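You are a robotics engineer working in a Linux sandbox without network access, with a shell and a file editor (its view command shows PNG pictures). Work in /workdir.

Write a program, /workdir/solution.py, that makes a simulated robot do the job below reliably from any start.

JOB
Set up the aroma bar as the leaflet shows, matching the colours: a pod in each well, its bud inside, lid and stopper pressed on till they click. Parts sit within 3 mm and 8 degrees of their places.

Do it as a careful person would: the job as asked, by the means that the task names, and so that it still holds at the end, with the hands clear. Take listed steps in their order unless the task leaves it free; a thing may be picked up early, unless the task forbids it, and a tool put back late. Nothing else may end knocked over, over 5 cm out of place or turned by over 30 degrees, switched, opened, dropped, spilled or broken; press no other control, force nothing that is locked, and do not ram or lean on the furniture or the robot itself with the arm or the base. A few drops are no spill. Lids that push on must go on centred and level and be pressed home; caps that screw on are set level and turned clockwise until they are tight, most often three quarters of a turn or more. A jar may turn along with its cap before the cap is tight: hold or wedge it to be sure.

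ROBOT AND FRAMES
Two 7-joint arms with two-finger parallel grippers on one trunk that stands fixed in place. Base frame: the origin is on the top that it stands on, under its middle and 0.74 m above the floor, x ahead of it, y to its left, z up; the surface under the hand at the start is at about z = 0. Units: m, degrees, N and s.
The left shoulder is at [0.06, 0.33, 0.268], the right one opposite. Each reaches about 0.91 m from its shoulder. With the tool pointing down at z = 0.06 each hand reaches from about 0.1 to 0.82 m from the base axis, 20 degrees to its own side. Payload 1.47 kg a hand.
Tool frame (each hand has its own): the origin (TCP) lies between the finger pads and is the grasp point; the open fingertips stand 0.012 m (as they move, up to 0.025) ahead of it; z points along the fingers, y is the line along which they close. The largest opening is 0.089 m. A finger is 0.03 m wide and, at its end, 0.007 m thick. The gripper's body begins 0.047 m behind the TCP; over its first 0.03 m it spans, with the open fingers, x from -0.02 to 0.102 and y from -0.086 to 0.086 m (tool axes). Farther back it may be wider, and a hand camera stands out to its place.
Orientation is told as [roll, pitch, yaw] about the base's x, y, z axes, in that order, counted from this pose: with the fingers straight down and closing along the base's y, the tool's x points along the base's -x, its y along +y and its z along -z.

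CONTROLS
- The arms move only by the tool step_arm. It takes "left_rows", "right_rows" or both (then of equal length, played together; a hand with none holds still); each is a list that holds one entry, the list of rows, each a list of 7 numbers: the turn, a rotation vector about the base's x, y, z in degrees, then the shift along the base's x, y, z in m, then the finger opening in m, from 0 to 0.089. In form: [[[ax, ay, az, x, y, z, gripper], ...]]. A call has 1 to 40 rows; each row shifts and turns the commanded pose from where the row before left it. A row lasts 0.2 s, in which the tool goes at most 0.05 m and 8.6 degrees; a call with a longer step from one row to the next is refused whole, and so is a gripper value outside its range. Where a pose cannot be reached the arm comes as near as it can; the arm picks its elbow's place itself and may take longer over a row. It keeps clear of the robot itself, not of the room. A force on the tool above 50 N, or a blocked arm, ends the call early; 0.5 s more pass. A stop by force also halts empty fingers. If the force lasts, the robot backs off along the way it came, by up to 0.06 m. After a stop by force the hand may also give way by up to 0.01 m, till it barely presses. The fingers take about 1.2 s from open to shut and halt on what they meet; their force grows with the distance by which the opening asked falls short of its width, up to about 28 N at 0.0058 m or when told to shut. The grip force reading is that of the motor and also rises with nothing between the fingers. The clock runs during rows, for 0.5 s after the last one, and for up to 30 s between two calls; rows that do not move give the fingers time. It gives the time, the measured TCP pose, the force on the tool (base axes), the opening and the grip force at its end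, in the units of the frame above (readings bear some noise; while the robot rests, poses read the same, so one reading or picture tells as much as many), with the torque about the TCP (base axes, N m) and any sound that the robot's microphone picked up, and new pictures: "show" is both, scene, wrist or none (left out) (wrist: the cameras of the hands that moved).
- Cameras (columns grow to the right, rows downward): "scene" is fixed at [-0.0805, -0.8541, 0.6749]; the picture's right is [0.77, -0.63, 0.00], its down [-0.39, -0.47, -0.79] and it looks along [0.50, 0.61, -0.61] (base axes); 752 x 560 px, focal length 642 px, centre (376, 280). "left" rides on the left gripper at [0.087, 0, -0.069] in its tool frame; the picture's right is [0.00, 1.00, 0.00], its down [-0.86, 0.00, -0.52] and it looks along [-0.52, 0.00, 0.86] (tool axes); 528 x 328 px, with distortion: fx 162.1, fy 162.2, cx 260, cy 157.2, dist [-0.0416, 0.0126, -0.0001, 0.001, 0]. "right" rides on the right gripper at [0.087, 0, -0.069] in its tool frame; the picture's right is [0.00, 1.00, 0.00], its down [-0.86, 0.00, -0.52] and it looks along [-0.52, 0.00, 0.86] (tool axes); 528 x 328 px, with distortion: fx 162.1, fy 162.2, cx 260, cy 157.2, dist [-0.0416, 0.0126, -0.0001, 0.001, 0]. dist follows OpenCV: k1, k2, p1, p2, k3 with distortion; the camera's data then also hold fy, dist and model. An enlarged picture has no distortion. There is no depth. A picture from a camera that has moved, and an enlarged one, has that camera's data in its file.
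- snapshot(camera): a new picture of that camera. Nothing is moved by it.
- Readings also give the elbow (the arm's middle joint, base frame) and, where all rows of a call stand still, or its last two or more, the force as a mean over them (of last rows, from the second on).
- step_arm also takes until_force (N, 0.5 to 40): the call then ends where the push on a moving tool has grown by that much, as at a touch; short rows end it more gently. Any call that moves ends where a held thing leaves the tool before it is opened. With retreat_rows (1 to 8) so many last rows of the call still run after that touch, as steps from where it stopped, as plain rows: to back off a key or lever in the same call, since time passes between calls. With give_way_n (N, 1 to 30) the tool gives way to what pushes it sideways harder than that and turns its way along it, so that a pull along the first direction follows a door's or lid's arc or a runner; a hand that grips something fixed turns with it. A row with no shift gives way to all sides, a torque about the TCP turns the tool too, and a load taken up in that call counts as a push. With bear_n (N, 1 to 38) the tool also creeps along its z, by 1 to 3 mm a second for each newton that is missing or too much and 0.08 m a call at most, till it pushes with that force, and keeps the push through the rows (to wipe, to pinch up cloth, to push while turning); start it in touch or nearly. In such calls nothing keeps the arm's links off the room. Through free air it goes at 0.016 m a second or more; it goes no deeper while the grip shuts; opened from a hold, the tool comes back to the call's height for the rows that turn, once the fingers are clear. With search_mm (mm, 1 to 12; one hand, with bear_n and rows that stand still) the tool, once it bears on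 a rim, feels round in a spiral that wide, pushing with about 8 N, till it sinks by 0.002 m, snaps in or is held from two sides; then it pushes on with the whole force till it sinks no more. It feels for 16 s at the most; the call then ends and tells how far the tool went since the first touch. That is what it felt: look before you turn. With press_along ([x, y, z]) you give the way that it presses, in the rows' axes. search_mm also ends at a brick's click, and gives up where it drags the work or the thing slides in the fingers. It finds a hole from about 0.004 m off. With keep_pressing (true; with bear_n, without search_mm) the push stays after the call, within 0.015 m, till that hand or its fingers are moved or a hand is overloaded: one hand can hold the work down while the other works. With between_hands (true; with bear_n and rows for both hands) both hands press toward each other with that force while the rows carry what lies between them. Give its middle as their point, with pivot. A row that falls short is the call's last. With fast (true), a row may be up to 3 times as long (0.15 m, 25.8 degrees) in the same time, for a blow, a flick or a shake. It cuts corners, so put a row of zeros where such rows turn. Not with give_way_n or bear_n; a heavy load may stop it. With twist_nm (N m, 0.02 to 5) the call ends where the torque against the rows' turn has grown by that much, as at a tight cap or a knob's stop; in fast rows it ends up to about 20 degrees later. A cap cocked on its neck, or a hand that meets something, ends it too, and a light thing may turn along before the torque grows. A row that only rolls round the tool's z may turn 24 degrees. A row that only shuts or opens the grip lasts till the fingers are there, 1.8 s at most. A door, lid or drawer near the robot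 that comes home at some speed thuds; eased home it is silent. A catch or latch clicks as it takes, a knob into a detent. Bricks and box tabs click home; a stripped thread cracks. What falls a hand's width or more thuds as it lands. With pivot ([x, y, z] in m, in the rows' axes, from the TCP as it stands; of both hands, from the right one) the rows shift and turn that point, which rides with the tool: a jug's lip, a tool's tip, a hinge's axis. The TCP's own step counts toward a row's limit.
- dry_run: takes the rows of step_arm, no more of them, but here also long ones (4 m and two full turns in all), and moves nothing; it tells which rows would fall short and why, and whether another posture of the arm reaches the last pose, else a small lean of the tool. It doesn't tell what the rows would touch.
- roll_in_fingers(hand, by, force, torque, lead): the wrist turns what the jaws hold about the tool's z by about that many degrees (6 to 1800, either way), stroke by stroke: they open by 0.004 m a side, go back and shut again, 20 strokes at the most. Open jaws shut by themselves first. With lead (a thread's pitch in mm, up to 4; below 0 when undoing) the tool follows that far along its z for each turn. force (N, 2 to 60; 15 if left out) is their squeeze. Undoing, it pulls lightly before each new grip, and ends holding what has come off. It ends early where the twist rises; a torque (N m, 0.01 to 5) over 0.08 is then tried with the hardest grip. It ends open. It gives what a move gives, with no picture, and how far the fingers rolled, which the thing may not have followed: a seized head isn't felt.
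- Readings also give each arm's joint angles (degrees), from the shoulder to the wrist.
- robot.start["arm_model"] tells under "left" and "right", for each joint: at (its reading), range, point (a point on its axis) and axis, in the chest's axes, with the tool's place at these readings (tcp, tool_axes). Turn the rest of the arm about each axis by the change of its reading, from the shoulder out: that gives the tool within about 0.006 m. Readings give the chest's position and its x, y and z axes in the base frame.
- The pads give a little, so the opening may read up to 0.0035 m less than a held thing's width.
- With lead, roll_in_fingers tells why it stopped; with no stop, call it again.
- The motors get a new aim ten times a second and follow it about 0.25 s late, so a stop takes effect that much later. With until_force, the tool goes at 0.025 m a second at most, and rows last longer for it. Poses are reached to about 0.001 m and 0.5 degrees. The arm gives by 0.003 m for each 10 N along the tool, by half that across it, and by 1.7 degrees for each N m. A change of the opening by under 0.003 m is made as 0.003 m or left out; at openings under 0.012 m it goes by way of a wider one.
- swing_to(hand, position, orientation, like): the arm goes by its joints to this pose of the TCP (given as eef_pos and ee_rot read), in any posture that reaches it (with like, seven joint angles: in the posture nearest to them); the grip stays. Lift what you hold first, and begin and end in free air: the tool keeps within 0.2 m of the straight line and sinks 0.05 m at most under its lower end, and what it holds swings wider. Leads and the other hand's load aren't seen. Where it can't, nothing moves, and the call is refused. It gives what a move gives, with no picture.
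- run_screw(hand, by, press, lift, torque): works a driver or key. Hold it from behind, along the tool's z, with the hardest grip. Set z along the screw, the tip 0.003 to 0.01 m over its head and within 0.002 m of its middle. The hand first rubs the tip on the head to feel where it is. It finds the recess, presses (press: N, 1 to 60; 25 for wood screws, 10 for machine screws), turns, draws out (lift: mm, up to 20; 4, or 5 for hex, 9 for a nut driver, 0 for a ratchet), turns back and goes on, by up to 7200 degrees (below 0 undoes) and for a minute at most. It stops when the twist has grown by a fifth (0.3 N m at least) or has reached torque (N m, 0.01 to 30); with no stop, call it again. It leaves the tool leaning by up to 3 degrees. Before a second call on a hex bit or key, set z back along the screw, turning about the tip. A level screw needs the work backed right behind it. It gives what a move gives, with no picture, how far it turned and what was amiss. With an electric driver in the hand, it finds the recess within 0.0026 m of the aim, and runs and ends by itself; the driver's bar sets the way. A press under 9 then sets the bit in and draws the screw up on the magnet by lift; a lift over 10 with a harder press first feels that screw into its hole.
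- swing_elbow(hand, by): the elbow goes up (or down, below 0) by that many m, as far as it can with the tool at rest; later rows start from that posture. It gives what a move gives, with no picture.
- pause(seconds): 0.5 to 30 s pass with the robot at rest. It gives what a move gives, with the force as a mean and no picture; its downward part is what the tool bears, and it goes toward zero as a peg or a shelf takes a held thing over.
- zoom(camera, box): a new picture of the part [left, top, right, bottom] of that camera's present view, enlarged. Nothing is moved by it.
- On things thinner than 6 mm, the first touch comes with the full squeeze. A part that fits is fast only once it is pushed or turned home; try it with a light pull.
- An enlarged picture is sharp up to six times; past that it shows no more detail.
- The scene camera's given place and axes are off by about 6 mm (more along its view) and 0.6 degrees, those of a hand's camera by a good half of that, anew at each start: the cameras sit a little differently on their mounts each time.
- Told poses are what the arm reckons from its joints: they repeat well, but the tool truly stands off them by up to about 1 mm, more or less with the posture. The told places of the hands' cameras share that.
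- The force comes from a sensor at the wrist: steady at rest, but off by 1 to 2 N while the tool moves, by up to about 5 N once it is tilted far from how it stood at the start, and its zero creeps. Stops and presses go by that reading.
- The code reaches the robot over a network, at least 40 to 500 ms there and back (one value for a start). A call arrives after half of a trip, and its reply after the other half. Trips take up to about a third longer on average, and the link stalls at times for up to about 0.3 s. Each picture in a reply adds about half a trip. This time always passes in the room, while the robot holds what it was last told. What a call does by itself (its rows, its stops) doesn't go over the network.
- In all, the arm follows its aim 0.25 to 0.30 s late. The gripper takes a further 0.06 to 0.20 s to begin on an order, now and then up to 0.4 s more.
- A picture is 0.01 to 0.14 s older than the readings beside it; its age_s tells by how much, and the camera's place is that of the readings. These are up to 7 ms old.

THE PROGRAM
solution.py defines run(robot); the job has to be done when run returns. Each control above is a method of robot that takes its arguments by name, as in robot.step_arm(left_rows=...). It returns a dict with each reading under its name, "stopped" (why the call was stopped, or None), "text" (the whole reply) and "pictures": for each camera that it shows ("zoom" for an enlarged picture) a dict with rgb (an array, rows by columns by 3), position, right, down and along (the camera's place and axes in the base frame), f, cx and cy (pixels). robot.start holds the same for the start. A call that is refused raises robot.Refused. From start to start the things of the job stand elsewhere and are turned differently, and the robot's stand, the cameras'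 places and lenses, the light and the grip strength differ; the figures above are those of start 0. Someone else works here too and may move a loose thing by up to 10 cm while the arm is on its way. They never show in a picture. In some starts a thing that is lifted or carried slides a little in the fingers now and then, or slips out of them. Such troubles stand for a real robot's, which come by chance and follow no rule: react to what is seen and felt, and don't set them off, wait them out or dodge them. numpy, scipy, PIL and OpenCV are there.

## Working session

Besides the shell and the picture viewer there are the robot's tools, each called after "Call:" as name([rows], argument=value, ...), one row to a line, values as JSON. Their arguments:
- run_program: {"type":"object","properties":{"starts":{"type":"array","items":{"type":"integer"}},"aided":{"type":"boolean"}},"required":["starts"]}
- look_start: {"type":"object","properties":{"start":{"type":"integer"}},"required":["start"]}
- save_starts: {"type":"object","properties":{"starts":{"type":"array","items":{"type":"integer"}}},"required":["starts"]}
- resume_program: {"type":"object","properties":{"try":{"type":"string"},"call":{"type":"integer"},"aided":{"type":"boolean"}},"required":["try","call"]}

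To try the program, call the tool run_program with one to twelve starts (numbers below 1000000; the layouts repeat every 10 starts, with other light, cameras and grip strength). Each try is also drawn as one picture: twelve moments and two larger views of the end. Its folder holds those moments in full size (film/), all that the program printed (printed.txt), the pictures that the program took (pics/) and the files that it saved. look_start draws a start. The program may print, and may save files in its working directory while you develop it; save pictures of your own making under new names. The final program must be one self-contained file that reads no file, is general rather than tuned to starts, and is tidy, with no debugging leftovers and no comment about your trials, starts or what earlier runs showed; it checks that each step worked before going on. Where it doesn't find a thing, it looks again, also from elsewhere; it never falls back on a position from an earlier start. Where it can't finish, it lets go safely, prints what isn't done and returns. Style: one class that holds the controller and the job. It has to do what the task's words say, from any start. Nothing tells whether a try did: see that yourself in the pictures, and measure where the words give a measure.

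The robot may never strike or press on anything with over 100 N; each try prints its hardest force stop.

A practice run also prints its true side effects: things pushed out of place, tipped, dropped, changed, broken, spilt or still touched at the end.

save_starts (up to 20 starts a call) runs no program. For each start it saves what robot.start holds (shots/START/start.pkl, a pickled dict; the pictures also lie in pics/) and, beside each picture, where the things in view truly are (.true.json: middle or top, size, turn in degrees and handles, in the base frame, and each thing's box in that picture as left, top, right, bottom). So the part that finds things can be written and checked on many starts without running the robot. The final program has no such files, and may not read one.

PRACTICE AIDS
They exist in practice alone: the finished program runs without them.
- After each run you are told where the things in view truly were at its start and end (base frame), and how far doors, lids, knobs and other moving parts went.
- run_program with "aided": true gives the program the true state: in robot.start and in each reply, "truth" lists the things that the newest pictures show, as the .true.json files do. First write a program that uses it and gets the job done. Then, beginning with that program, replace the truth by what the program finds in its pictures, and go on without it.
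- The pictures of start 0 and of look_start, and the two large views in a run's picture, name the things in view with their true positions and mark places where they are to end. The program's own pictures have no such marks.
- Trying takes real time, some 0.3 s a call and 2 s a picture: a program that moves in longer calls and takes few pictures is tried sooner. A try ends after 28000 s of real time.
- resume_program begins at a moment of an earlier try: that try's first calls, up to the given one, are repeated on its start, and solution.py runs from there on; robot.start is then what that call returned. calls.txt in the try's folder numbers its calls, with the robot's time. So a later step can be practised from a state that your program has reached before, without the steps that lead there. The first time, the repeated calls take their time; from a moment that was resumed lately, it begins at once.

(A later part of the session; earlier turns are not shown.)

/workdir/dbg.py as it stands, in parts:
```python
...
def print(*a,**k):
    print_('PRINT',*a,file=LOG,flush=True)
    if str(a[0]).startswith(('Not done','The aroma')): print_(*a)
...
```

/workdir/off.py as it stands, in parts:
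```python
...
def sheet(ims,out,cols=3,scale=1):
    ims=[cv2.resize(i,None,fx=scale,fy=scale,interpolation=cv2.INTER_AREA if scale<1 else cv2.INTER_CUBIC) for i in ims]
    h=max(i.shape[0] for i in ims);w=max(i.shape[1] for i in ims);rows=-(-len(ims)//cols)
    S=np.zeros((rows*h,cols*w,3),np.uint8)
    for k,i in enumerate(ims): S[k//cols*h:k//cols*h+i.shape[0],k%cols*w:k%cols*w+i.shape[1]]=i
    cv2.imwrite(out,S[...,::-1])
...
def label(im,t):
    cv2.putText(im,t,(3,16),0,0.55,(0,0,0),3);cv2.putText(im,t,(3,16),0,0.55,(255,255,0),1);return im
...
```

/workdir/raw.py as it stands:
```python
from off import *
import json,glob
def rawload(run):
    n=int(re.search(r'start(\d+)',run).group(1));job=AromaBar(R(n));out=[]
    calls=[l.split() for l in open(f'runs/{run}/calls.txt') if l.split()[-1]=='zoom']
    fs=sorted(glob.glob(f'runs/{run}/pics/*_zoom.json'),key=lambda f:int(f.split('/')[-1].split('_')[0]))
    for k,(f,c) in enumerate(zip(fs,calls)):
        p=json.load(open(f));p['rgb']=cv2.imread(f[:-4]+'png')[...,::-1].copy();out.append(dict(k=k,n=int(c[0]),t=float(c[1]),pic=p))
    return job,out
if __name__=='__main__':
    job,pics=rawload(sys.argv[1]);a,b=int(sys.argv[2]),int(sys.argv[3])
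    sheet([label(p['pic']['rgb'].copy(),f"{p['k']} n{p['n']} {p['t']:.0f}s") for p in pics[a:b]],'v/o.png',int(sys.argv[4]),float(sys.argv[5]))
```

View /workdir/v/leaf.png

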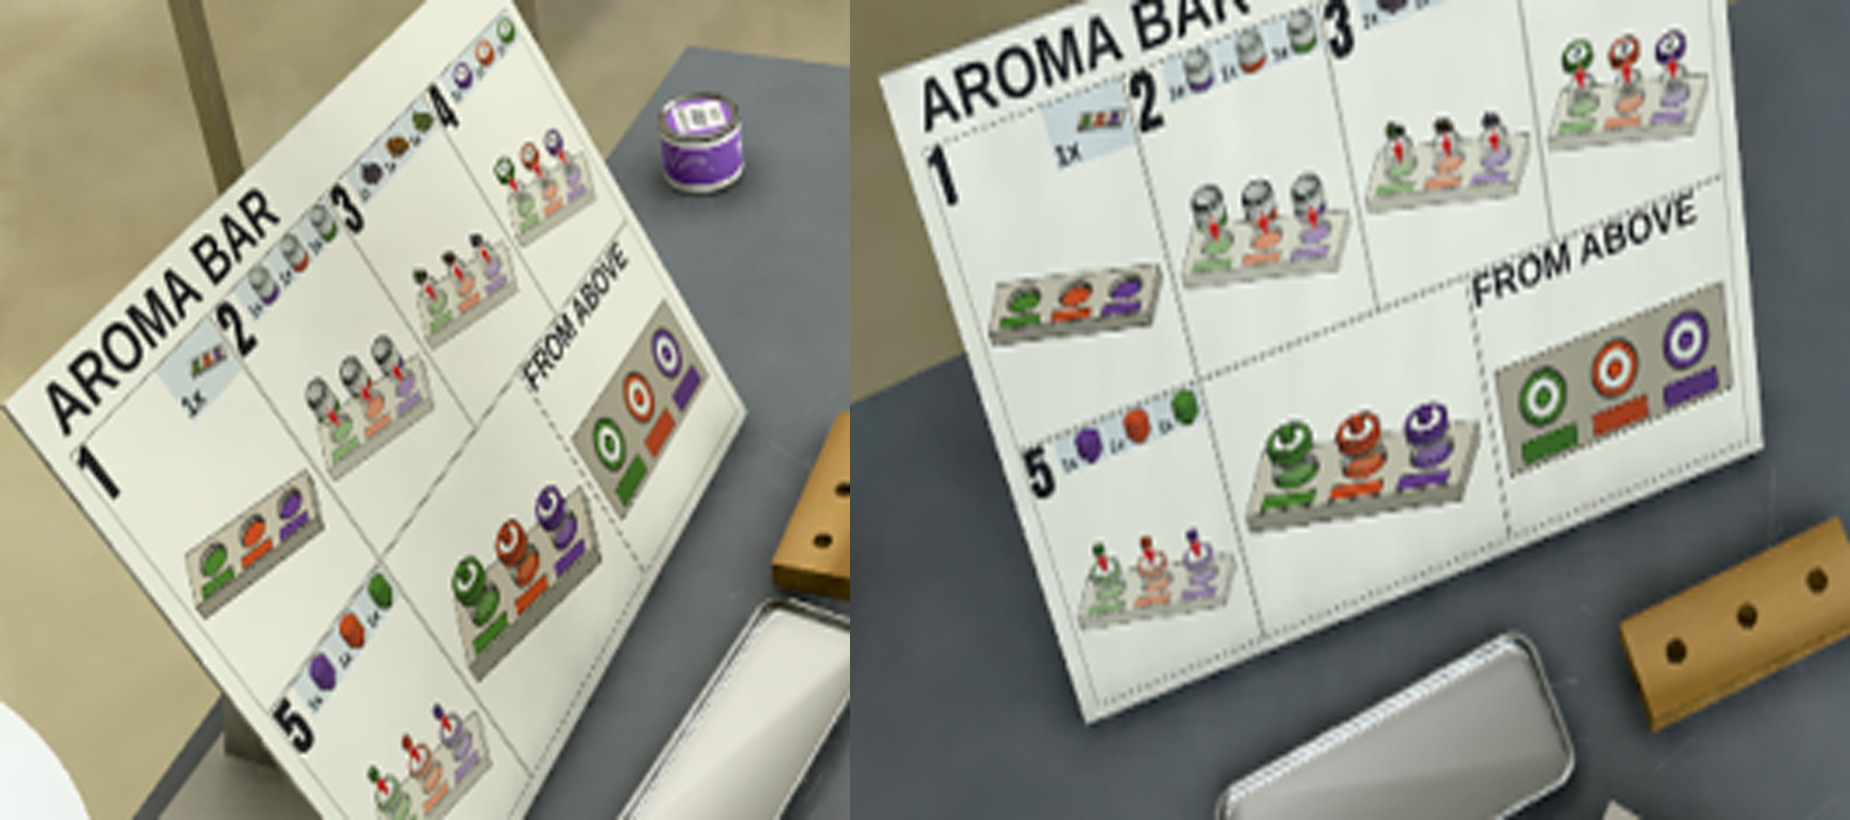

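Call:
run_program(starts=[160,161,162,163,164,165,166,167,168,169])

```text
start 160: the program ran to its end; ended at 826 s after 549 calls; force stops 0; side effects: none; picture: runs/054_start160/film.png
truly, at the start (base frame, m): aroma plinth middle [0.259, -0.128, 0.014], turned -50.0 degrees; aroma pod middle [0.189, 0.075, 0.024], turned -90.0 degrees; sample bud middle [0.463, -0.155, 0.014], turned -7.0 degrees; aroma pod middle [0.579, 0.162, 0.024], turned 42.0 degrees; sample bud middle [0.457, -0.041, 0.014], turned 5.0 degrees; aroma pod middle [0.483, 0.161, 0.024], turned 82.0 degrees; sample bud middle [0.46, -0.097, 0.014], turned 17.0 degrees; pod lid middle [0.259, -0.542, 0.007], turned 14.0 degrees; pod stopper middle [0.28, -0.424, 0.011], turned 68.0 degrees; pod lid middle [0.322, -0.348, 0.007], turned 71.0 degrees; pod stopper middle [0.483, -0.553, 0.011], turned 145.0 degrees; pod lid middle [0.449, -0.453, 0.007], turned -104.0 degrees; pod stopper middle [0.446, -0.235, 0.011], turned 177.0 degrees; stopper block middle [0.455, -0.315, 0.008], turned -90.0 degrees; sample dish middle [0.459, -0.098, 0.006], turned -87.0 degrees; leaflet middle [0.641, -0.158, 0.133], turned -93.0 degrees
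truly, at the end (base frame, m): aroma plinth middle [0.259, -0.128, 0.014], turned -50.0 degrees; aroma pod middle [0.208, -0.046, 0.042], turned -91.0 degrees; sample bud middle [0.209, -0.04, 0.044], turned 11.0 degrees; aroma pod middle [0.269, -0.12, 0.042], turned 41.0 degrees; sample bud middle [0.268, -0.117, 0.044], turned -61.0 degrees; aroma pod middle [0.33, -0.193, 0.042], turned 82.0 degrees; sample bud middle [0.331, -0.193, 0.044], turned 15.0 degrees; pod lid middle [0.208, -0.046, 0.067], turned 178.0 degrees; pod stopper middle [0.208, -0.046, 0.078], turned 113.0 degrees; pod lid middle [0.269, -0.12, 0.067], turned 131.0 degrees; pod stopper middle [0.269, -0.12, 0.078], turned -81.0 degrees; pod lid middle [0.33, -0.193, 0.067], turned -104.0 degrees; pod stopper middle [0.33, -0.193, 0.078], turned 152.0 degrees
The aroma bar is set up.

start 161: the program ran to its end; ended at 704 s after 478 calls; force stops 0; side effects: none; picture: runs/054_start161/film.png
truly, at the start (base frame, m): aroma plinth middle [0.269, 0.285, 0.014], turned 42.0 degrees; aroma pod middle [0.729, 0.257, 0.024], turned -127.0 degrees; sample bud middle [0.444, 0.147, 0.014], turned -55.0 degrees; aroma pod middle [0.665, 0.399, 0.024], turned -102.0 degrees; sample bud middle [0.525, 0.227, 0.014], turned -43.0 degrees; aroma pod middle [0.438, 0.281, 0.024], turned -45.0 degrees; sample bud middle [0.485, 0.187, 0.014], turned -31.0 degrees; pod lid middle [0.194, 0.043, 0.007], turned -59.0 degrees; pod stopper middle [0.328, 0.127, 0.011], turned 152.0 degrees; pod lid middle [0.069, -0.116, 0.007], turned 71.0 degrees; pod stopper middle [0.122, 0.141, 0.011], turned 10.0 degrees; pod lid middle [0.193, -0.167, 0.007], turned 165.0 degrees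; pod stopper middle [0.235, 0.107, 0.011], turned 66.0 degrees; leaflet middle [0.563, 0.004, 0.133], turned -136.0 degrees; sample dish middle [0.484, 0.187, 0.006], turned -135.0 degrees; stopper block middle [0.311, 0.021, 0.008], turned -135.0 degrees
truly, at the end (base frame, m): aroma plinth middle [0.269, 0.285, 0.014], turned 42.0 degrees; aroma pod middle [0.191, 0.228, 0.042], turned 113.0 degrees; sample bud middle [0.191, 0.227, 0.044], turned -144.0 degrees; aroma pod middle [0.262, 0.293, 0.042], turned -26.0 degrees; sample bud middle [0.262, 0.285, 0.044], turned -173.0 degrees; aroma pod middle [0.332, 0.357, 0.042], turned -14.0 degrees; sample bud middle [0.334, 0.357, 0.044], turned 24.0 degrees; pod lid middle [0.191, 0.228, 0.067], turned -134.0 degrees; pod stopper middle [0.191, 0.228, 0.078], turned -133.0 degrees; pod lid middle [0.262, 0.293, 0.067], turned 71.0 degrees; pod stopper middle [0.262, 0.293, 0.078], turned 25.0 degrees; pod lid middle [0.332, 0.357, 0.067], turned -44.0 degrees; pod stopper middle [0.332, 0.357, 0.078], turned 171.0 degrees
The aroma bar is set up.

start 162: the program ran to its end; ended at 740 s after 473 calls; force stops 0; side effects: none; picture: runs/054_start162/film.png
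truly, at the start (base frame, m): aroma plinth middle [0.284, -0.254, 0.014], turned 102.0 degrees; aroma pod middle [0.092, -0.146, 0.024], turned -145.0 degrees; sample bud middle [0.421, -0.075, 0.014], turned 42.0 degrees; aroma pod middle [0.293, 0.17, 0.024], turned -67.0 degrees; sample bud middle [0.331, -0.004, 0.014], turned 54.0 degrees; aroma pod middle [0.179, 0.088, 0.024], turned 101.0 degrees; sample bud middle [0.376, -0.04, 0.014], turned 66.0 degrees; pod lid middle [0.666, -0.517, 0.007], turned 82.0 degrees; pod stopper middle [0.466, -0.382, 0.011], turned -137.0 degrees; pod lid middle [0.594, -0.357, 0.007], turned 140.0 degrees; pod stopper middle [0.551, -0.286, 0.011], turned 112.0 degrees; pod lid middle [0.779, -0.249, 0.007], turned 17.0 degrees; pod stopper middle [0.607, -0.165, 0.011], turned 2.0 degrees; leaflet middle [0.601, 0.033, 0.133], turned -45.0 degrees; sample dish middle [0.376, -0.04, 0.006], turned -38.0 degrees; stopper block middle [0.545, -0.184, 0.008], turned -45.0 degrees
truly, at the end (base frame, m): aroma plinth middle [0.284, -0.254, 0.014], turned 102.0 degrees; aroma pod middle [0.294, -0.349, 0.042], turned -145.0 degrees; sample bud middle [0.294, -0.346, 0.044], turned -1.0 degrees; aroma pod middle [0.274, -0.256, 0.042], turned -173.0 degrees; sample bud middle [0.278, -0.256, 0.044], turned 57.0 degrees; aroma pod middle [0.253, -0.163, 0.042], turned 40.0 degrees; sample bud middle [0.255, -0.16, 0.044], turned 38.0 degrees; pod lid middle [0.294, -0.349, 0.067], turned 142.0 degrees; pod stopper middle [0.294, -0.349, 0.078], turned -167.0 degrees; pod lid middle [0.274, -0.256, 0.067], turned 125.0 degrees; pod stopper middle [0.274, -0.256, 0.078], turned 67.0 degrees; pod lid middle [0.253, -0.163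, 0.067], turned 136.0 degrees; pod stopper middle [0.253, -0.163, 0.078], turned 17.0 degrees; vape box middle [0.007, 0.658, 0.011], turned -11.0 degrees
The aroma bar is set up.

start 163: the program ran to its end; ended at 881 s after 562 calls; force stops 0; side effects: none; picture: runs/054_start163/film.png
truly, at the start (base frame, m): aroma plinth middle [0.248, -0.205, 0.014], turned 75.0 degrees; aroma pod middle [0.189, -0.001, 0.024], turned 105.0 degrees; sample bud middle [0.378, -0.021, 0.014], turned 31.0 degrees; aroma pod middle [0.09, 0.105, 0.024], turned 149.0 degrees; sample bud middle [0.304, 0.065, 0.014], turned 43.0 degrees; aroma pod middle [0.336, 0.215, 0.024], turned -77.0 degrees; sample bud middle [0.341, 0.022, 0.014], turned 55.0 degrees; pod lid middle [0.566, -0.501, 0.007], turned -120.0 degrees; pod stopper middle [0.757, -0.366, 0.011], turned 103.0 degrees; pod lid middle [0.766, -0.186, 0.007], turned -140.0 degrees; pod stopper middle [0.431, -0.077, 0.011], turned 165.0 degrees; pod lid middle [0.416, -0.366, 0.007], turned -153.0 degrees; pod stopper middle [0.564, -0.401, 0.011], turned 29.0 degrees; leaflet middle [0.593, 0.042, 0.133], turned -45.0 degrees; sample dish middle [0.34, 0.021, 0.006], turned -49.0 degrees; stopper block middle [0.545, -0.184, 0.008], turned -45.0 degrees
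truly, at the end (base frame, m): aroma plinth middle [0.248, -0.205, 0.014], turned 75.0 degrees; aroma pod middle [0.213, -0.294, 0.042], turned 30.0 degrees; sample bud middle [0.212, -0.292, 0.044], turned 73.0 degrees; aroma pod middle [0.237, -0.202, 0.042], turned 149.0 degrees; sample bud middle [0.235, -0.198, 0.044], turned 16.0 degrees; aroma pod middle [0.262, -0.11, 0.042], turned -122.0 degrees; sample bud middle [0.26, -0.107, 0.044], turned 42.0 degrees; pod lid middle [0.213, -0.294, 0.067], turned -150.0 degrees; pod stopper middle [0.213, -0.294, 0.078], turned -17.0 degrees; pod lid middle [0.237, -0.202, 0.067], turned -5.0 degrees; pod stopper middle [0.237, -0.202, 0.078], turned -103.0 degrees; pod lid middle [0.262, -0.11, 0.067], turned -108.0 degrees; pod stopper middle [0.262, -0.11, 0.078], turned 133.0 degrees; vape box middle [0.007, 0.658, 0.011], turned -11.0 degrees
The orange stopper: it is no longer where it was seen.
The aroma bar is set up.

start 164: the program ran to its end; ended at 734 s after 465 calls; force stops 0; side effects: none; picture: runs/054_start164/film.png
truly, at the start (base frame, m): aroma plinth middle [0.307, -0.314, 0.014], turned 28.0 degrees; aroma pod middle [0.194, -0.02, 0.024], turned 56.0 degrees; sample bud middle [0.404, -0.075, 0.014], turned 28.0 degrees; aroma pod middle [0.188, -0.194, 0.024], turned 175.0 degrees; sample bud middle [0.333, 0.015, 0.014], turned 40.0 degrees; aroma pod middle [0.28, 0.126, 0.024], turned -60.0 degrees; sample bud middle [0.369, -0.03, 0.014], turned 52.0 degrees; pod lid middle [0.72, -0.304, 0.007], turned -152.0 degrees; pod stopper middle [0.461, -0.192, 0.011], turned -30.0 degrees; pod lid middle [0.492, -0.369, 0.007], turned -45.0 degrees; pod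 stopper middle [0.522, -0.248, 0.011], turned -173.0 degrees; pod lid middle [0.627, -0.387, 0.007], turned -24.0 degrees; pod stopper middle [0.562, -0.358, 0.011], turned -73.0 degrees; leaflet middle [0.596, 0.024, 0.133], turned -49.0 degrees; sample dish middle [0.368, -0.03, 0.006], turned -52.0 degrees; stopper block middle [0.545, -0.184, 0.008], turned -45.0 degrees
truly, at the end (base frame, m): aroma plinth middle [0.307, -0.314, 0.014], turned 28.0 degrees; aroma pod middle [0.218, -0.348, 0.042], turned -62.0 degrees; sample bud middle [0.22, -0.345, 0.044], turned 26.0 degrees; aroma pod middle [0.302, -0.304, 0.042], turned 175.0 degrees; sample bud middle [0.301, -0.304, 0.044], turned 7.0 degrees; aroma pod middle [0.386, -0.259, 0.042], turned -75.0 degrees; sample bud middle [0.388, -0.262, 0.044], turned 83.0 degrees; pod lid middle [0.218, -0.348, 0.067], turned -77.0 degrees; pod stopper middle [0.218, -0.348, 0.078], turned -59.0 degrees; pod lid middle [0.302, -0.304, 0.067], turned -45.0 degrees; pod stopper middle [0.302, -0.304, 0.078], turned 143.0 degrees; pod lid middle [0.386, -0.259, 0.067], turned 35.0 degrees; pod stopper middle [0.386, -0.259, 0.078], turned -88.0 degrees; vape box middle [0.007, 0.658, 0.011], turned -11.0 degrees
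The aroma bar is set up.

start 165: the program ran to its end; ended at 843 s after 548 calls; force stops 0; side effects: none; picture: runs/054_start165/film.png
truly, at the start (base frame, m): aroma plinth middle [0.295, 0.126, 0.014], turned -139.0 degrees; aroma pod middle [0.482, 0.363, 0.024], turned -97.0 degrees; sample bud middle [0.426, 0.03, 0.014], turned -53.0 degrees; aroma pod middle [0.702, 0.239, 0.024], turned -129.0 degrees; sample bud middle [0.503, 0.114, 0.014], turned -41.0 degrees; aroma pod middle [0.593, 0.248, 0.024], turned -38.0 degrees; sample bud middle [0.465, 0.072, 0.014], turned -29.0 degrees; pod stopper middle [0.166, 0.144, 0.011], turned -117.0 degrees; pod lid middle [0.151, -0.107, 0.007], turned 44.0 degrees; pod stopper middle [0.178, -0.022, 0.011], turned -157.0 degrees; pod lid middle [0.225, -0.214, 0.007], turned -40.0 degrees; pod stopper middle [0.168, -0.181, 0.011], turned 72.0 degrees; leaflet middle [0.575, -0.057, 0.133], turned -133.0 degrees; stopper block middle [0.311, -0.049, 0.008], turned -135.0 degrees; sample dish middle [0.464, 0.072, 0.006], turned -133.0 degrees
truly, at the end (base frame, m): aroma plinth middle [0.295, 0.126, 0.014], turned -139.0 degrees; aroma pod middle [0.375, 0.179, 0.042], turned -157.0 degrees; sample bud middle [0.38, 0.184, 0.044], turned -27.0 degrees; aroma pod middle [0.303, 0.118, 0.042], turned -159.0 degrees; sample bud middle [0.303, 0.118, 0.044], turned -64.0 degrees; aroma pod middle [0.231, 0.056, 0.042], turned -52.0 degrees; sample bud middle [0.231, 0.06, 0.044], turned 11.0 degrees; pod lid middle [0.375, 0.179, 0.067], turned -174.0 degrees; pod stopper middle [0.375, 0.179, 0.078], turned -117.0 degrees; pod lid middle [0.303, 0.118, 0.067], turned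 59.0 degrees; pod stopper middle [0.303, 0.118, 0.078], turned 161.0 degrees; pod lid middle [0.231, 0.056, 0.067], turned -40.0 degrees; pod stopper middle [0.231, 0.056, 0.078], turned 46.0 degrees
The aroma bar is set up.

start 166: the program ran to its end; ended at 703 s after 493 calls; force stops 0; side effects: none; picture: runs/054_start166/film.png
truly, at the start (base frame, m): aroma plinth middle [0.334, -0.322, 0.014], turned 100.0 degrees; aroma pod middle [0.076, -0.086, 0.024], turned 78.0 degrees; sample bud middle [0.362, -0.036, 0.014], turned 47.0 degrees; aroma pod middle [0.217, 0.134, 0.024], turned -174.0 degrees; sample bud middle [0.267, 0.027, 0.014], turned 59.0 degrees; aroma pod middle [0.208, -0.137, 0.024], turned -71.0 degrees; sample bud middle [0.314, -0.005, 0.014], turned 71.0 degrees; pod lid middle [0.613, -0.447, 0.007], turned 33.0 degrees; pod stopper middle [0.475, -0.457, 0.011], turned 41.0 degrees; pod lid middle [0.753, -0.338, 0.007], turned -113.0 degrees; pod stopper middle [0.468, -0.068, 0.011], turned -2.0 degrees; pod lid middle [0.648, -0.247, 0.007], turned 42.0 degrees; pod stopper middle [0.531, -0.249, 0.011], turned 35.0 degrees; leaflet middle [0.6, 0.029, 0.133], turned -47.0 degrees; sample dish middle [0.314, -0.005, 0.006], turned -33.0 degrees; stopper block middle [0.545, -0.184, 0.008], turned -45.0 degrees
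truly, at the end (base frame, m): aroma plinth middle [0.334, -0.322, 0.014], turned 100.0 degrees; aroma pod middle [0.339, -0.418, 0.042], turned 18.0 degrees; sample bud middle [0.338, -0.42, 0.044], turned 52.0 degrees; aroma pod middle [0.323, -0.324, 0.042], turned 126.0 degrees; sample bud middle [0.322, -0.321, 0.044], turned 21.0 degrees; aroma pod middle [0.307, -0.23, 0.042], turned -101.0 degrees; sample bud middle [0.301, -0.228, 0.044], turned 70.0 degrees; pod lid middle [0.339, -0.418, 0.067], turned -12.0 degrees; pod stopper middle [0.339, -0.418, 0.078], turned 11.0 degrees; pod lid middle [0.323, -0.324, 0.067], turned -40.0 degrees; pod stopper middle [0.323, -0.324, 0.078], turned -2.0 degrees; pod lid middle [0.307, -0.23, 0.067], turned 72.0 degrees; pod stopper middle [0.307, -0.23, 0.078], turned 80.0 degrees
The orange lid: it is no longer where it was seen.
The aroma bar is set up.

start 167: the program ran to its end; ended at 863 s after 500 calls; force stops 0; side effects: none; picture: runs/054_start167/film.png
truly, at the start (base frame, m): aroma plinth middle [0.349, 0.359, 0.014], turned 51.0 degrees; aroma pod middle [0.683, 0.385, 0.024], turned -48.0 degrees; sample bud middle [0.397, 0.141, 0.014], turned -52.0 degrees; aroma pod middle [0.505, 0.329, 0.024], turned -147.0 degrees; sample bud middle [0.474, 0.225, 0.014], turned -40.0 degrees; aroma pod middle [0.567, 0.507, 0.024], turned -54.0 degrees; sample bud middle [0.436, 0.183, 0.014], turned -28.0 degrees; pod lid middle [0.091, 0.114, 0.007], turned -177.0 degrees; pod stopper middle [0.386, 0.04, 0.011], turned -125.0 degrees; pod stopper middle [0.243, 0.175, 0.011], turned 131.0 degrees; pod lid middle [0.354, -0.094, 0.007], turned -96.0 degrees; pod stopper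 middle [0.394, 0.256, 0.011], turned -81.0 degrees; leaflet middle [0.593, 0.062, 0.133], turned -133.0 degrees; sample dish middle [0.435, 0.184, 0.006], turned -132.0 degrees; stopper block middle [0.311, 0.021, 0.008], turned -135.0 degrees
truly, at the end (base frame, m): aroma plinth middle [0.349, 0.359, 0.014], turned 51.0 degrees; aroma pod middle [0.281, 0.292, 0.042], turned -124.0 degrees; sample bud middle [0.282, 0.295, 0.044], turned -10.0 degrees; aroma pod middle [0.341, 0.366, 0.042], turned -162.0 degrees; sample bud middle [0.342, 0.368, 0.044], turned -32.0 degrees; aroma pod middle [0.401, 0.44, 0.042], turned -24.0 degrees; sample bud middle [0.399, 0.442, 0.044], turned -4.0 degrees; pod lid middle [0.281, 0.292, 0.067], turned 123.0 degrees; pod stopper middle [0.281, 0.292, 0.078], turned -94.0 degrees; pod lid middle [0.341, 0.366, 0.067], turned 59.0 degrees; pod stopper middle [0.341, 0.366, 0.078], turned 176.0 degrees; pod lid middle [0.401, 0.44, 0.067], turned -50.0 degrees; pod stopper middle [0.401, 0.44, 0.078], turned -21.0 degrees
The aroma bar is set up.

start 168: the program ran to its end; ended at 783 s after 519 calls; force stops 0; side effects: none; picture: runs/054_start168/film.png
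truly, at the start (base frame, m): aroma plinth middle [0.253, -0.114, 0.014], turned -54.0 degrees; aroma pod middle [0.092, 0.039, 0.024], turned -36.0 degrees; sample bud middle [0.317, 0.035, 0.014], turned 33.0 degrees; aroma pod middle [0.331, 0.277, 0.024], turned 97.0 degrees; sample bud middle [0.239, 0.118, 0.014], turned 45.0 degrees; aroma pod middle [0.097, 0.199, 0.024], turned 148.0 degrees; sample bud middle [0.278, 0.077, 0.014], turned 57.0 degrees; pod lid middle [0.536, -0.396, 0.007], turned 159.0 degrees; pod stopper middle [0.409, -0.011, 0.011], turned 71.0 degrees; pod lid middle [0.43, -0.252, 0.007], turned -35.0 degrees; pod stopper middle [0.498, -0.299, 0.011], turned -12.0 degrees; pod lid middle [0.604, -0.283, 0.007], turned 139.0 degrees; pod stopper middle [0.328, -0.393, 0.011], turned 162.0 degrees; leaflet middle [0.534, 0.062, 0.133], turned -43.0 degrees; stopper block middle [0.474, -0.113, 0.008], turned -45.0 degrees; sample dish middle [0.277, 0.076, 0.006], turned -47.0 degrees
truly, at the end (base frame, m): aroma plinth middle [0.227, -0.157, 0.014], turned -54.0 degrees; aroma pod middle [0.182, -0.072, 0.042], turned -78.0 degrees; sample bud middle [0.182, -0.076, 0.044], turned 19.0 degrees; aroma pod middle [0.237, -0.15, 0.042], turned 112.0 degrees; aroma pod middle [0.293, -0.227, 0.042], turned -104.0 degrees; sample bud middle [0.288, -0.226, 0.044], turned 102.0 degrees; pod lid middle [0.182, -0.072, 0.067], turned -66.0 degrees; pod stopper middle [0.182, -0.072, 0.078], turned 131.0 degrees; pod lid middle [0.237, -0.15, 0.067], turned 10.0 degrees; pod stopper middle [0.237, -0.15, 0.078], turned -12.0 degrees; pod lid middle [0.293, -0.227, 0.067], turned 110.0 degrees; pod stopper middle [0.293, -0.227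, 0.078], turned -138.0 degrees; flower tin middle [0.184, 0.481, 0.023], turned -80.0 degrees
The aroma bar is set up.

start 169: the program ran to its end; ended at 864 s after 487 calls; force stops 0; side effects: none; picture: runs/054_start169/film.png
truly, at the start (base frame, m): aroma plinth middle [0.348, -0.217, 0.014], turned -34.0 degrees; aroma pod middle [0.123, -0.058, 0.024], turned -156.0 degrees; sample bud middle [0.443, -0.096, 0.014], turned 26.0 degrees; aroma pod middle [0.305, 0.099, 0.024], turned -133.0 degrees; sample bud middle [0.375, -0.004, 0.014], turned 38.0 degrees; aroma pod middle [0.188, 0.042, 0.024], turned -47.0 degrees; sample bud middle [0.409, -0.05, 0.014], turned 50.0 degrees; pod lid middle [0.74, -0.398, 0.007], turned -9.0 degrees; pod stopper middle [0.515, -0.404, 0.011], turned 151.0 degrees; pod lid middle [0.538, -0.318, 0.007], turned -45.0 degrees; pod stopper middle [0.446, -0.411, 0.011], turned -101.0 degrees; pod lid middle [0.638, -0.335, 0.007], turned -159.0 degrees; pod stopper middle [0.499, -0.207, 0.011], turned 160.0 degrees; leaflet middle [0.583, 0.052, 0.133], turned -47.0 degrees; sample dish middle [0.409, -0.05, 0.006], turned -54.0 degrees; stopper block middle [0.545, -0.184, 0.008], turned -45.0 degrees
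truly, at the end (base frame, m): aroma plinth middle [0.348, -0.217, 0.014], turned -34.0 degrees; aroma pod middle [0.277, -0.153, 0.042], turned -156.0 degrees; sample bud middle [0.278, -0.155, 0.044], turned 38.0 degrees; aroma pod middle [0.355, -0.206, 0.042], turned 168.0 degrees; sample bud middle [0.352, -0.204, 0.044], turned 53.0 degrees; aroma pod middle [0.434, -0.261, 0.042], turned -168.0 degrees; sample bud middle [0.433, -0.262, 0.044], turned 54.0 degrees; pod lid middle [0.277, -0.153, 0.067], turned -38.0 degrees; pod stopper middle [0.277, -0.153, 0.078], turned 166.0 degrees; pod lid middle [0.355, -0.206, 0.067], turned 0.0 degrees; pod stopper middle [0.355, -0.206, 0.078], turned -71.0 degrees; pod lid middle [0.434, -0.261, 0.067], turned 170.0 degrees; pod stopper middle [0.434, -0.261, 0.078], turned 145.0 degrees
The aroma bar is set up.
```

```bash
cd /workdir && export OMP_NUM_THREADS=1 OPENBLAS_NUM_THREADS=1; python3 - <<'E'
from raw import *
job,pics=rawload('054_start168')
c=np.array([.237,-.15,.045]);sel=[]
for p in pics:
    q=p['pic'];d=c-np.array(q['position']);ax=np.column_stack([q['right'],q['down'],q['along']]);l=d@ax
    px=np.array([q['cx'],q['cy']])+q['f']*l[:2]/l[2]
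    if l[2]>0 and np.linalg.norm(px-np.array(q['rgb'].shape[1::-1])/2)<75 and q['f']/l[2]>1800: sel.append(p)
print(len(sel));sheet([label(p['pic']['rgb'].copy(),f"n{p['n']} {p['t']:.0f}s") for p in sel[:12]],'v/o.png',4,0.75)
D={160:((.259,-.128,-50),[(.208,-.046),(.269,-.12),(.33,-.193)],[(.209,-.04),(.268,-.117),(.331,-.193)]),
161:((.269,.285,42),[(.191,.228),(.262,.293),(.332,.357)],[(.191,.227),(.262,.285),(.334,.357)]),
162:((.284,-.254,102),[(.294,-.349),(.274,-.256),(.253,-.163)],[(.294,-.346),(.278,-.256),(.255,-.16)]),
163:((.248,-.205,75),[(.213,-.294),(.237,-.202),(.262,-.11)],[(.212,-.292),(.235,-.198),(.26,-.107)]),
164:((.307,-.314,28),[(.218,-.348),(.302,-.304),(.386,-.259)],[(.22,-.345),(.301,-.304),(.388,-.262)]),
165:((.295,.126,-139),[(.375,.179),(.303,.118),(.231,.056)],[(.38,.184),(.303,.118),(.231,.06)]),
166:((.334,-.322,100),[(.339,-.418),(.323,-.324),(.307,-.23)],[(.338,-.42),(.322,-.321),(.301,-.228)]),
167:((.349,.359,51),[(.281,.292),(.341,.366),(.401,.44)],[(.282,.295),(.342,.368),(.399,.442)]),
168:((.227,-.157,-54),[(.182,-.072),(.237,-.15),(.293,-.227)],[(.182,-.076),(np.nan,0),(.288,-.226)]),
169:((.348,-.217,-34),[(.277,-.153),(.355,-.206),(.434,-.261)],[(.278,-.155),(.352,-.204),(.433,-.262)])}
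for k,((x,y,a),P,B) in D.items():
    a=np.radians(a);Rm=np.array([[np.cos(a),-np.sin(a)],[np.sin(a),np.cos(a)]])
    W=np.array([Rm@[w,.012]+[x,y] for w in(-.095,0,.095)])
    print(k,'pod/lid/stopper',(np.linalg.norm(W-P,axis=1)*1000).round(1),'bud',(np.linalg.norm(np.array(B)-P,axis=1)*1000).round(1))
E
cmp solution.py runs/054_start168/solution.py && cmp solution.py core_v10.py && echo "solution.py is the file that ran"; grep -nE "open\(|pickle|truth|imwrite|time\.|^class |^def " solution.py; awk 'length>120' solution.py | wc -l
```

```text
9
160 pod/lid/stopper [1.7 0.9 0.7] bud [6.1 3.2 1. ]
161 pod/lid/stopper [2.4 1.4 0.6] bud [1. 8. 2.]
162 pod/lid/stopper [2.  1.8 0.8] bud [3.  4.  3.6]
163 pod/lid/stopper [1.2 0.6 1. ] bud [2.2 4.5 3.6]
164 pod/lid/stopper [0.5 0.9 0.8] bud [3.6 1.  3.6]
165 pod/lid/stopper [0.5 1.1 1.4] bud [7.1 0.  4. ]
166 pod/lid/stopper [0.5 0.8 1.4] bud [2.2 3.2 6.3]
167 pod/lid/stopper [1.3 1.4 1.6] bud [3.2 2.2 2.8]
168 pod/lid/stopper [1.6 0.3 0.5] bud [4.  nan 5.1]
169 pod/lid/stopper [1.4 1.1 1. ] bud [2.2 3.6 1.4]
solution.py is the file that ran
71:class AromaBar:
1680:def run(robot):
0
```

View /workdir/v/o.png

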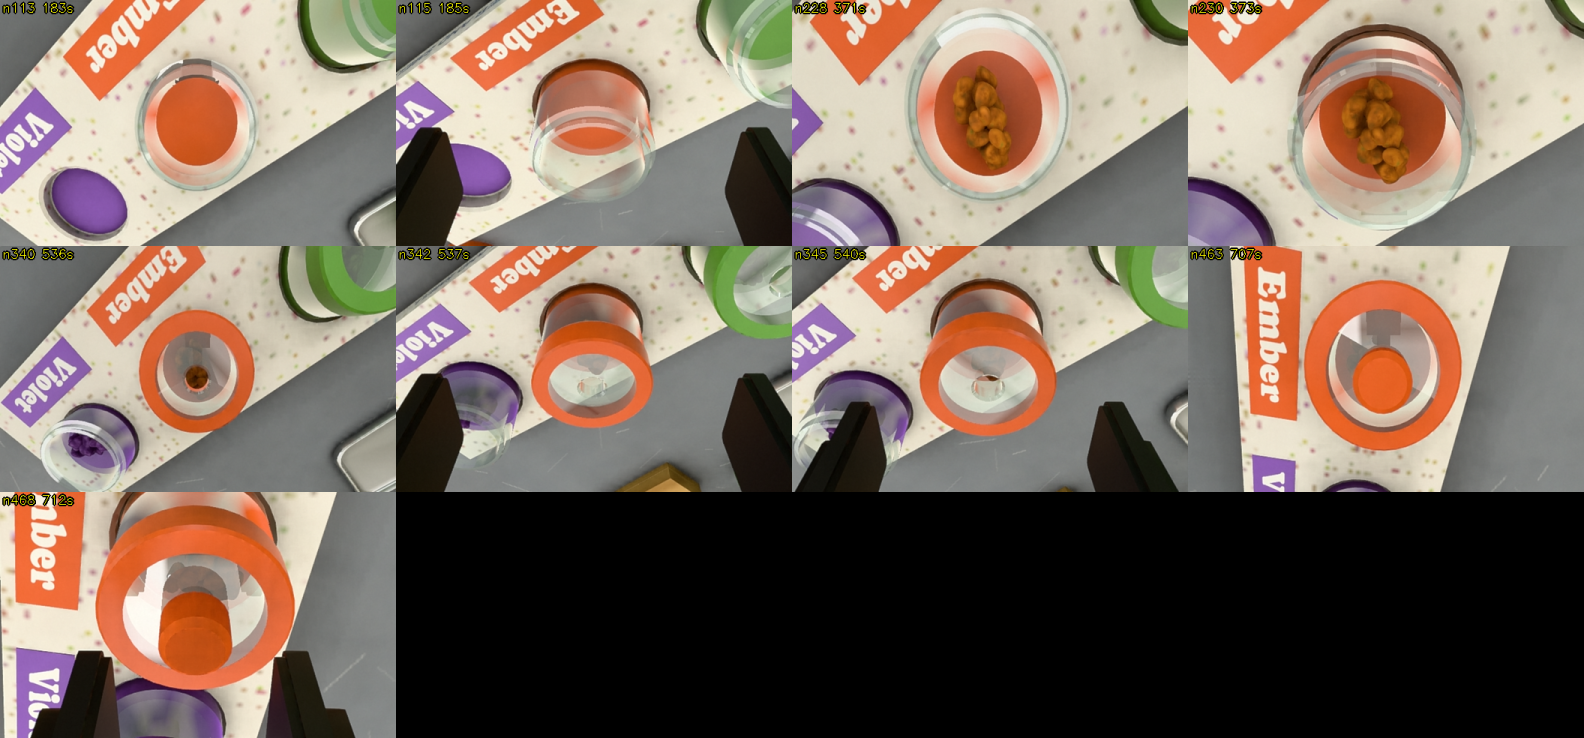

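View /workdir/runs/054_start168/film.png

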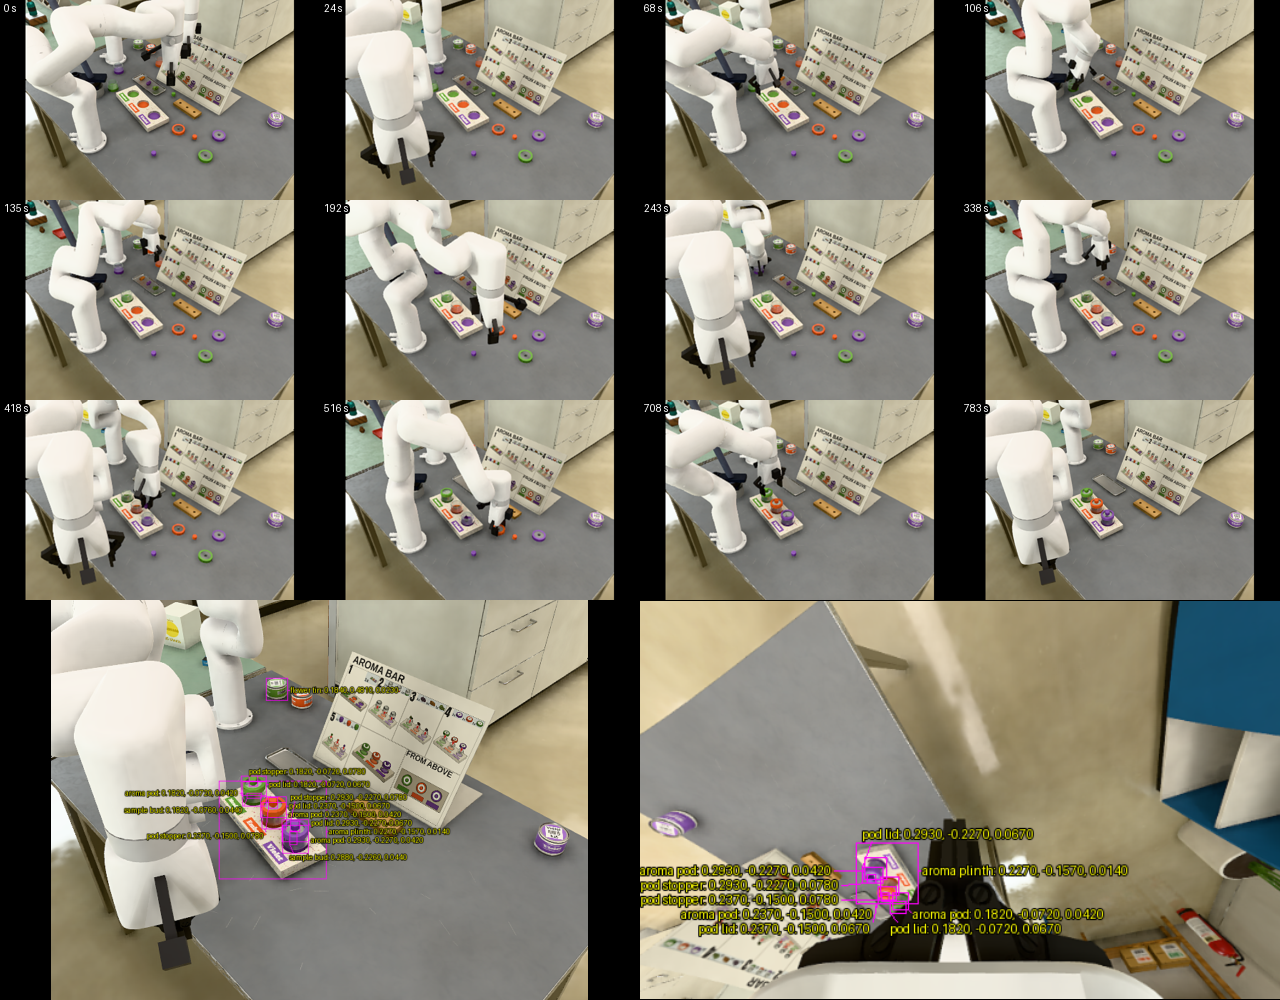

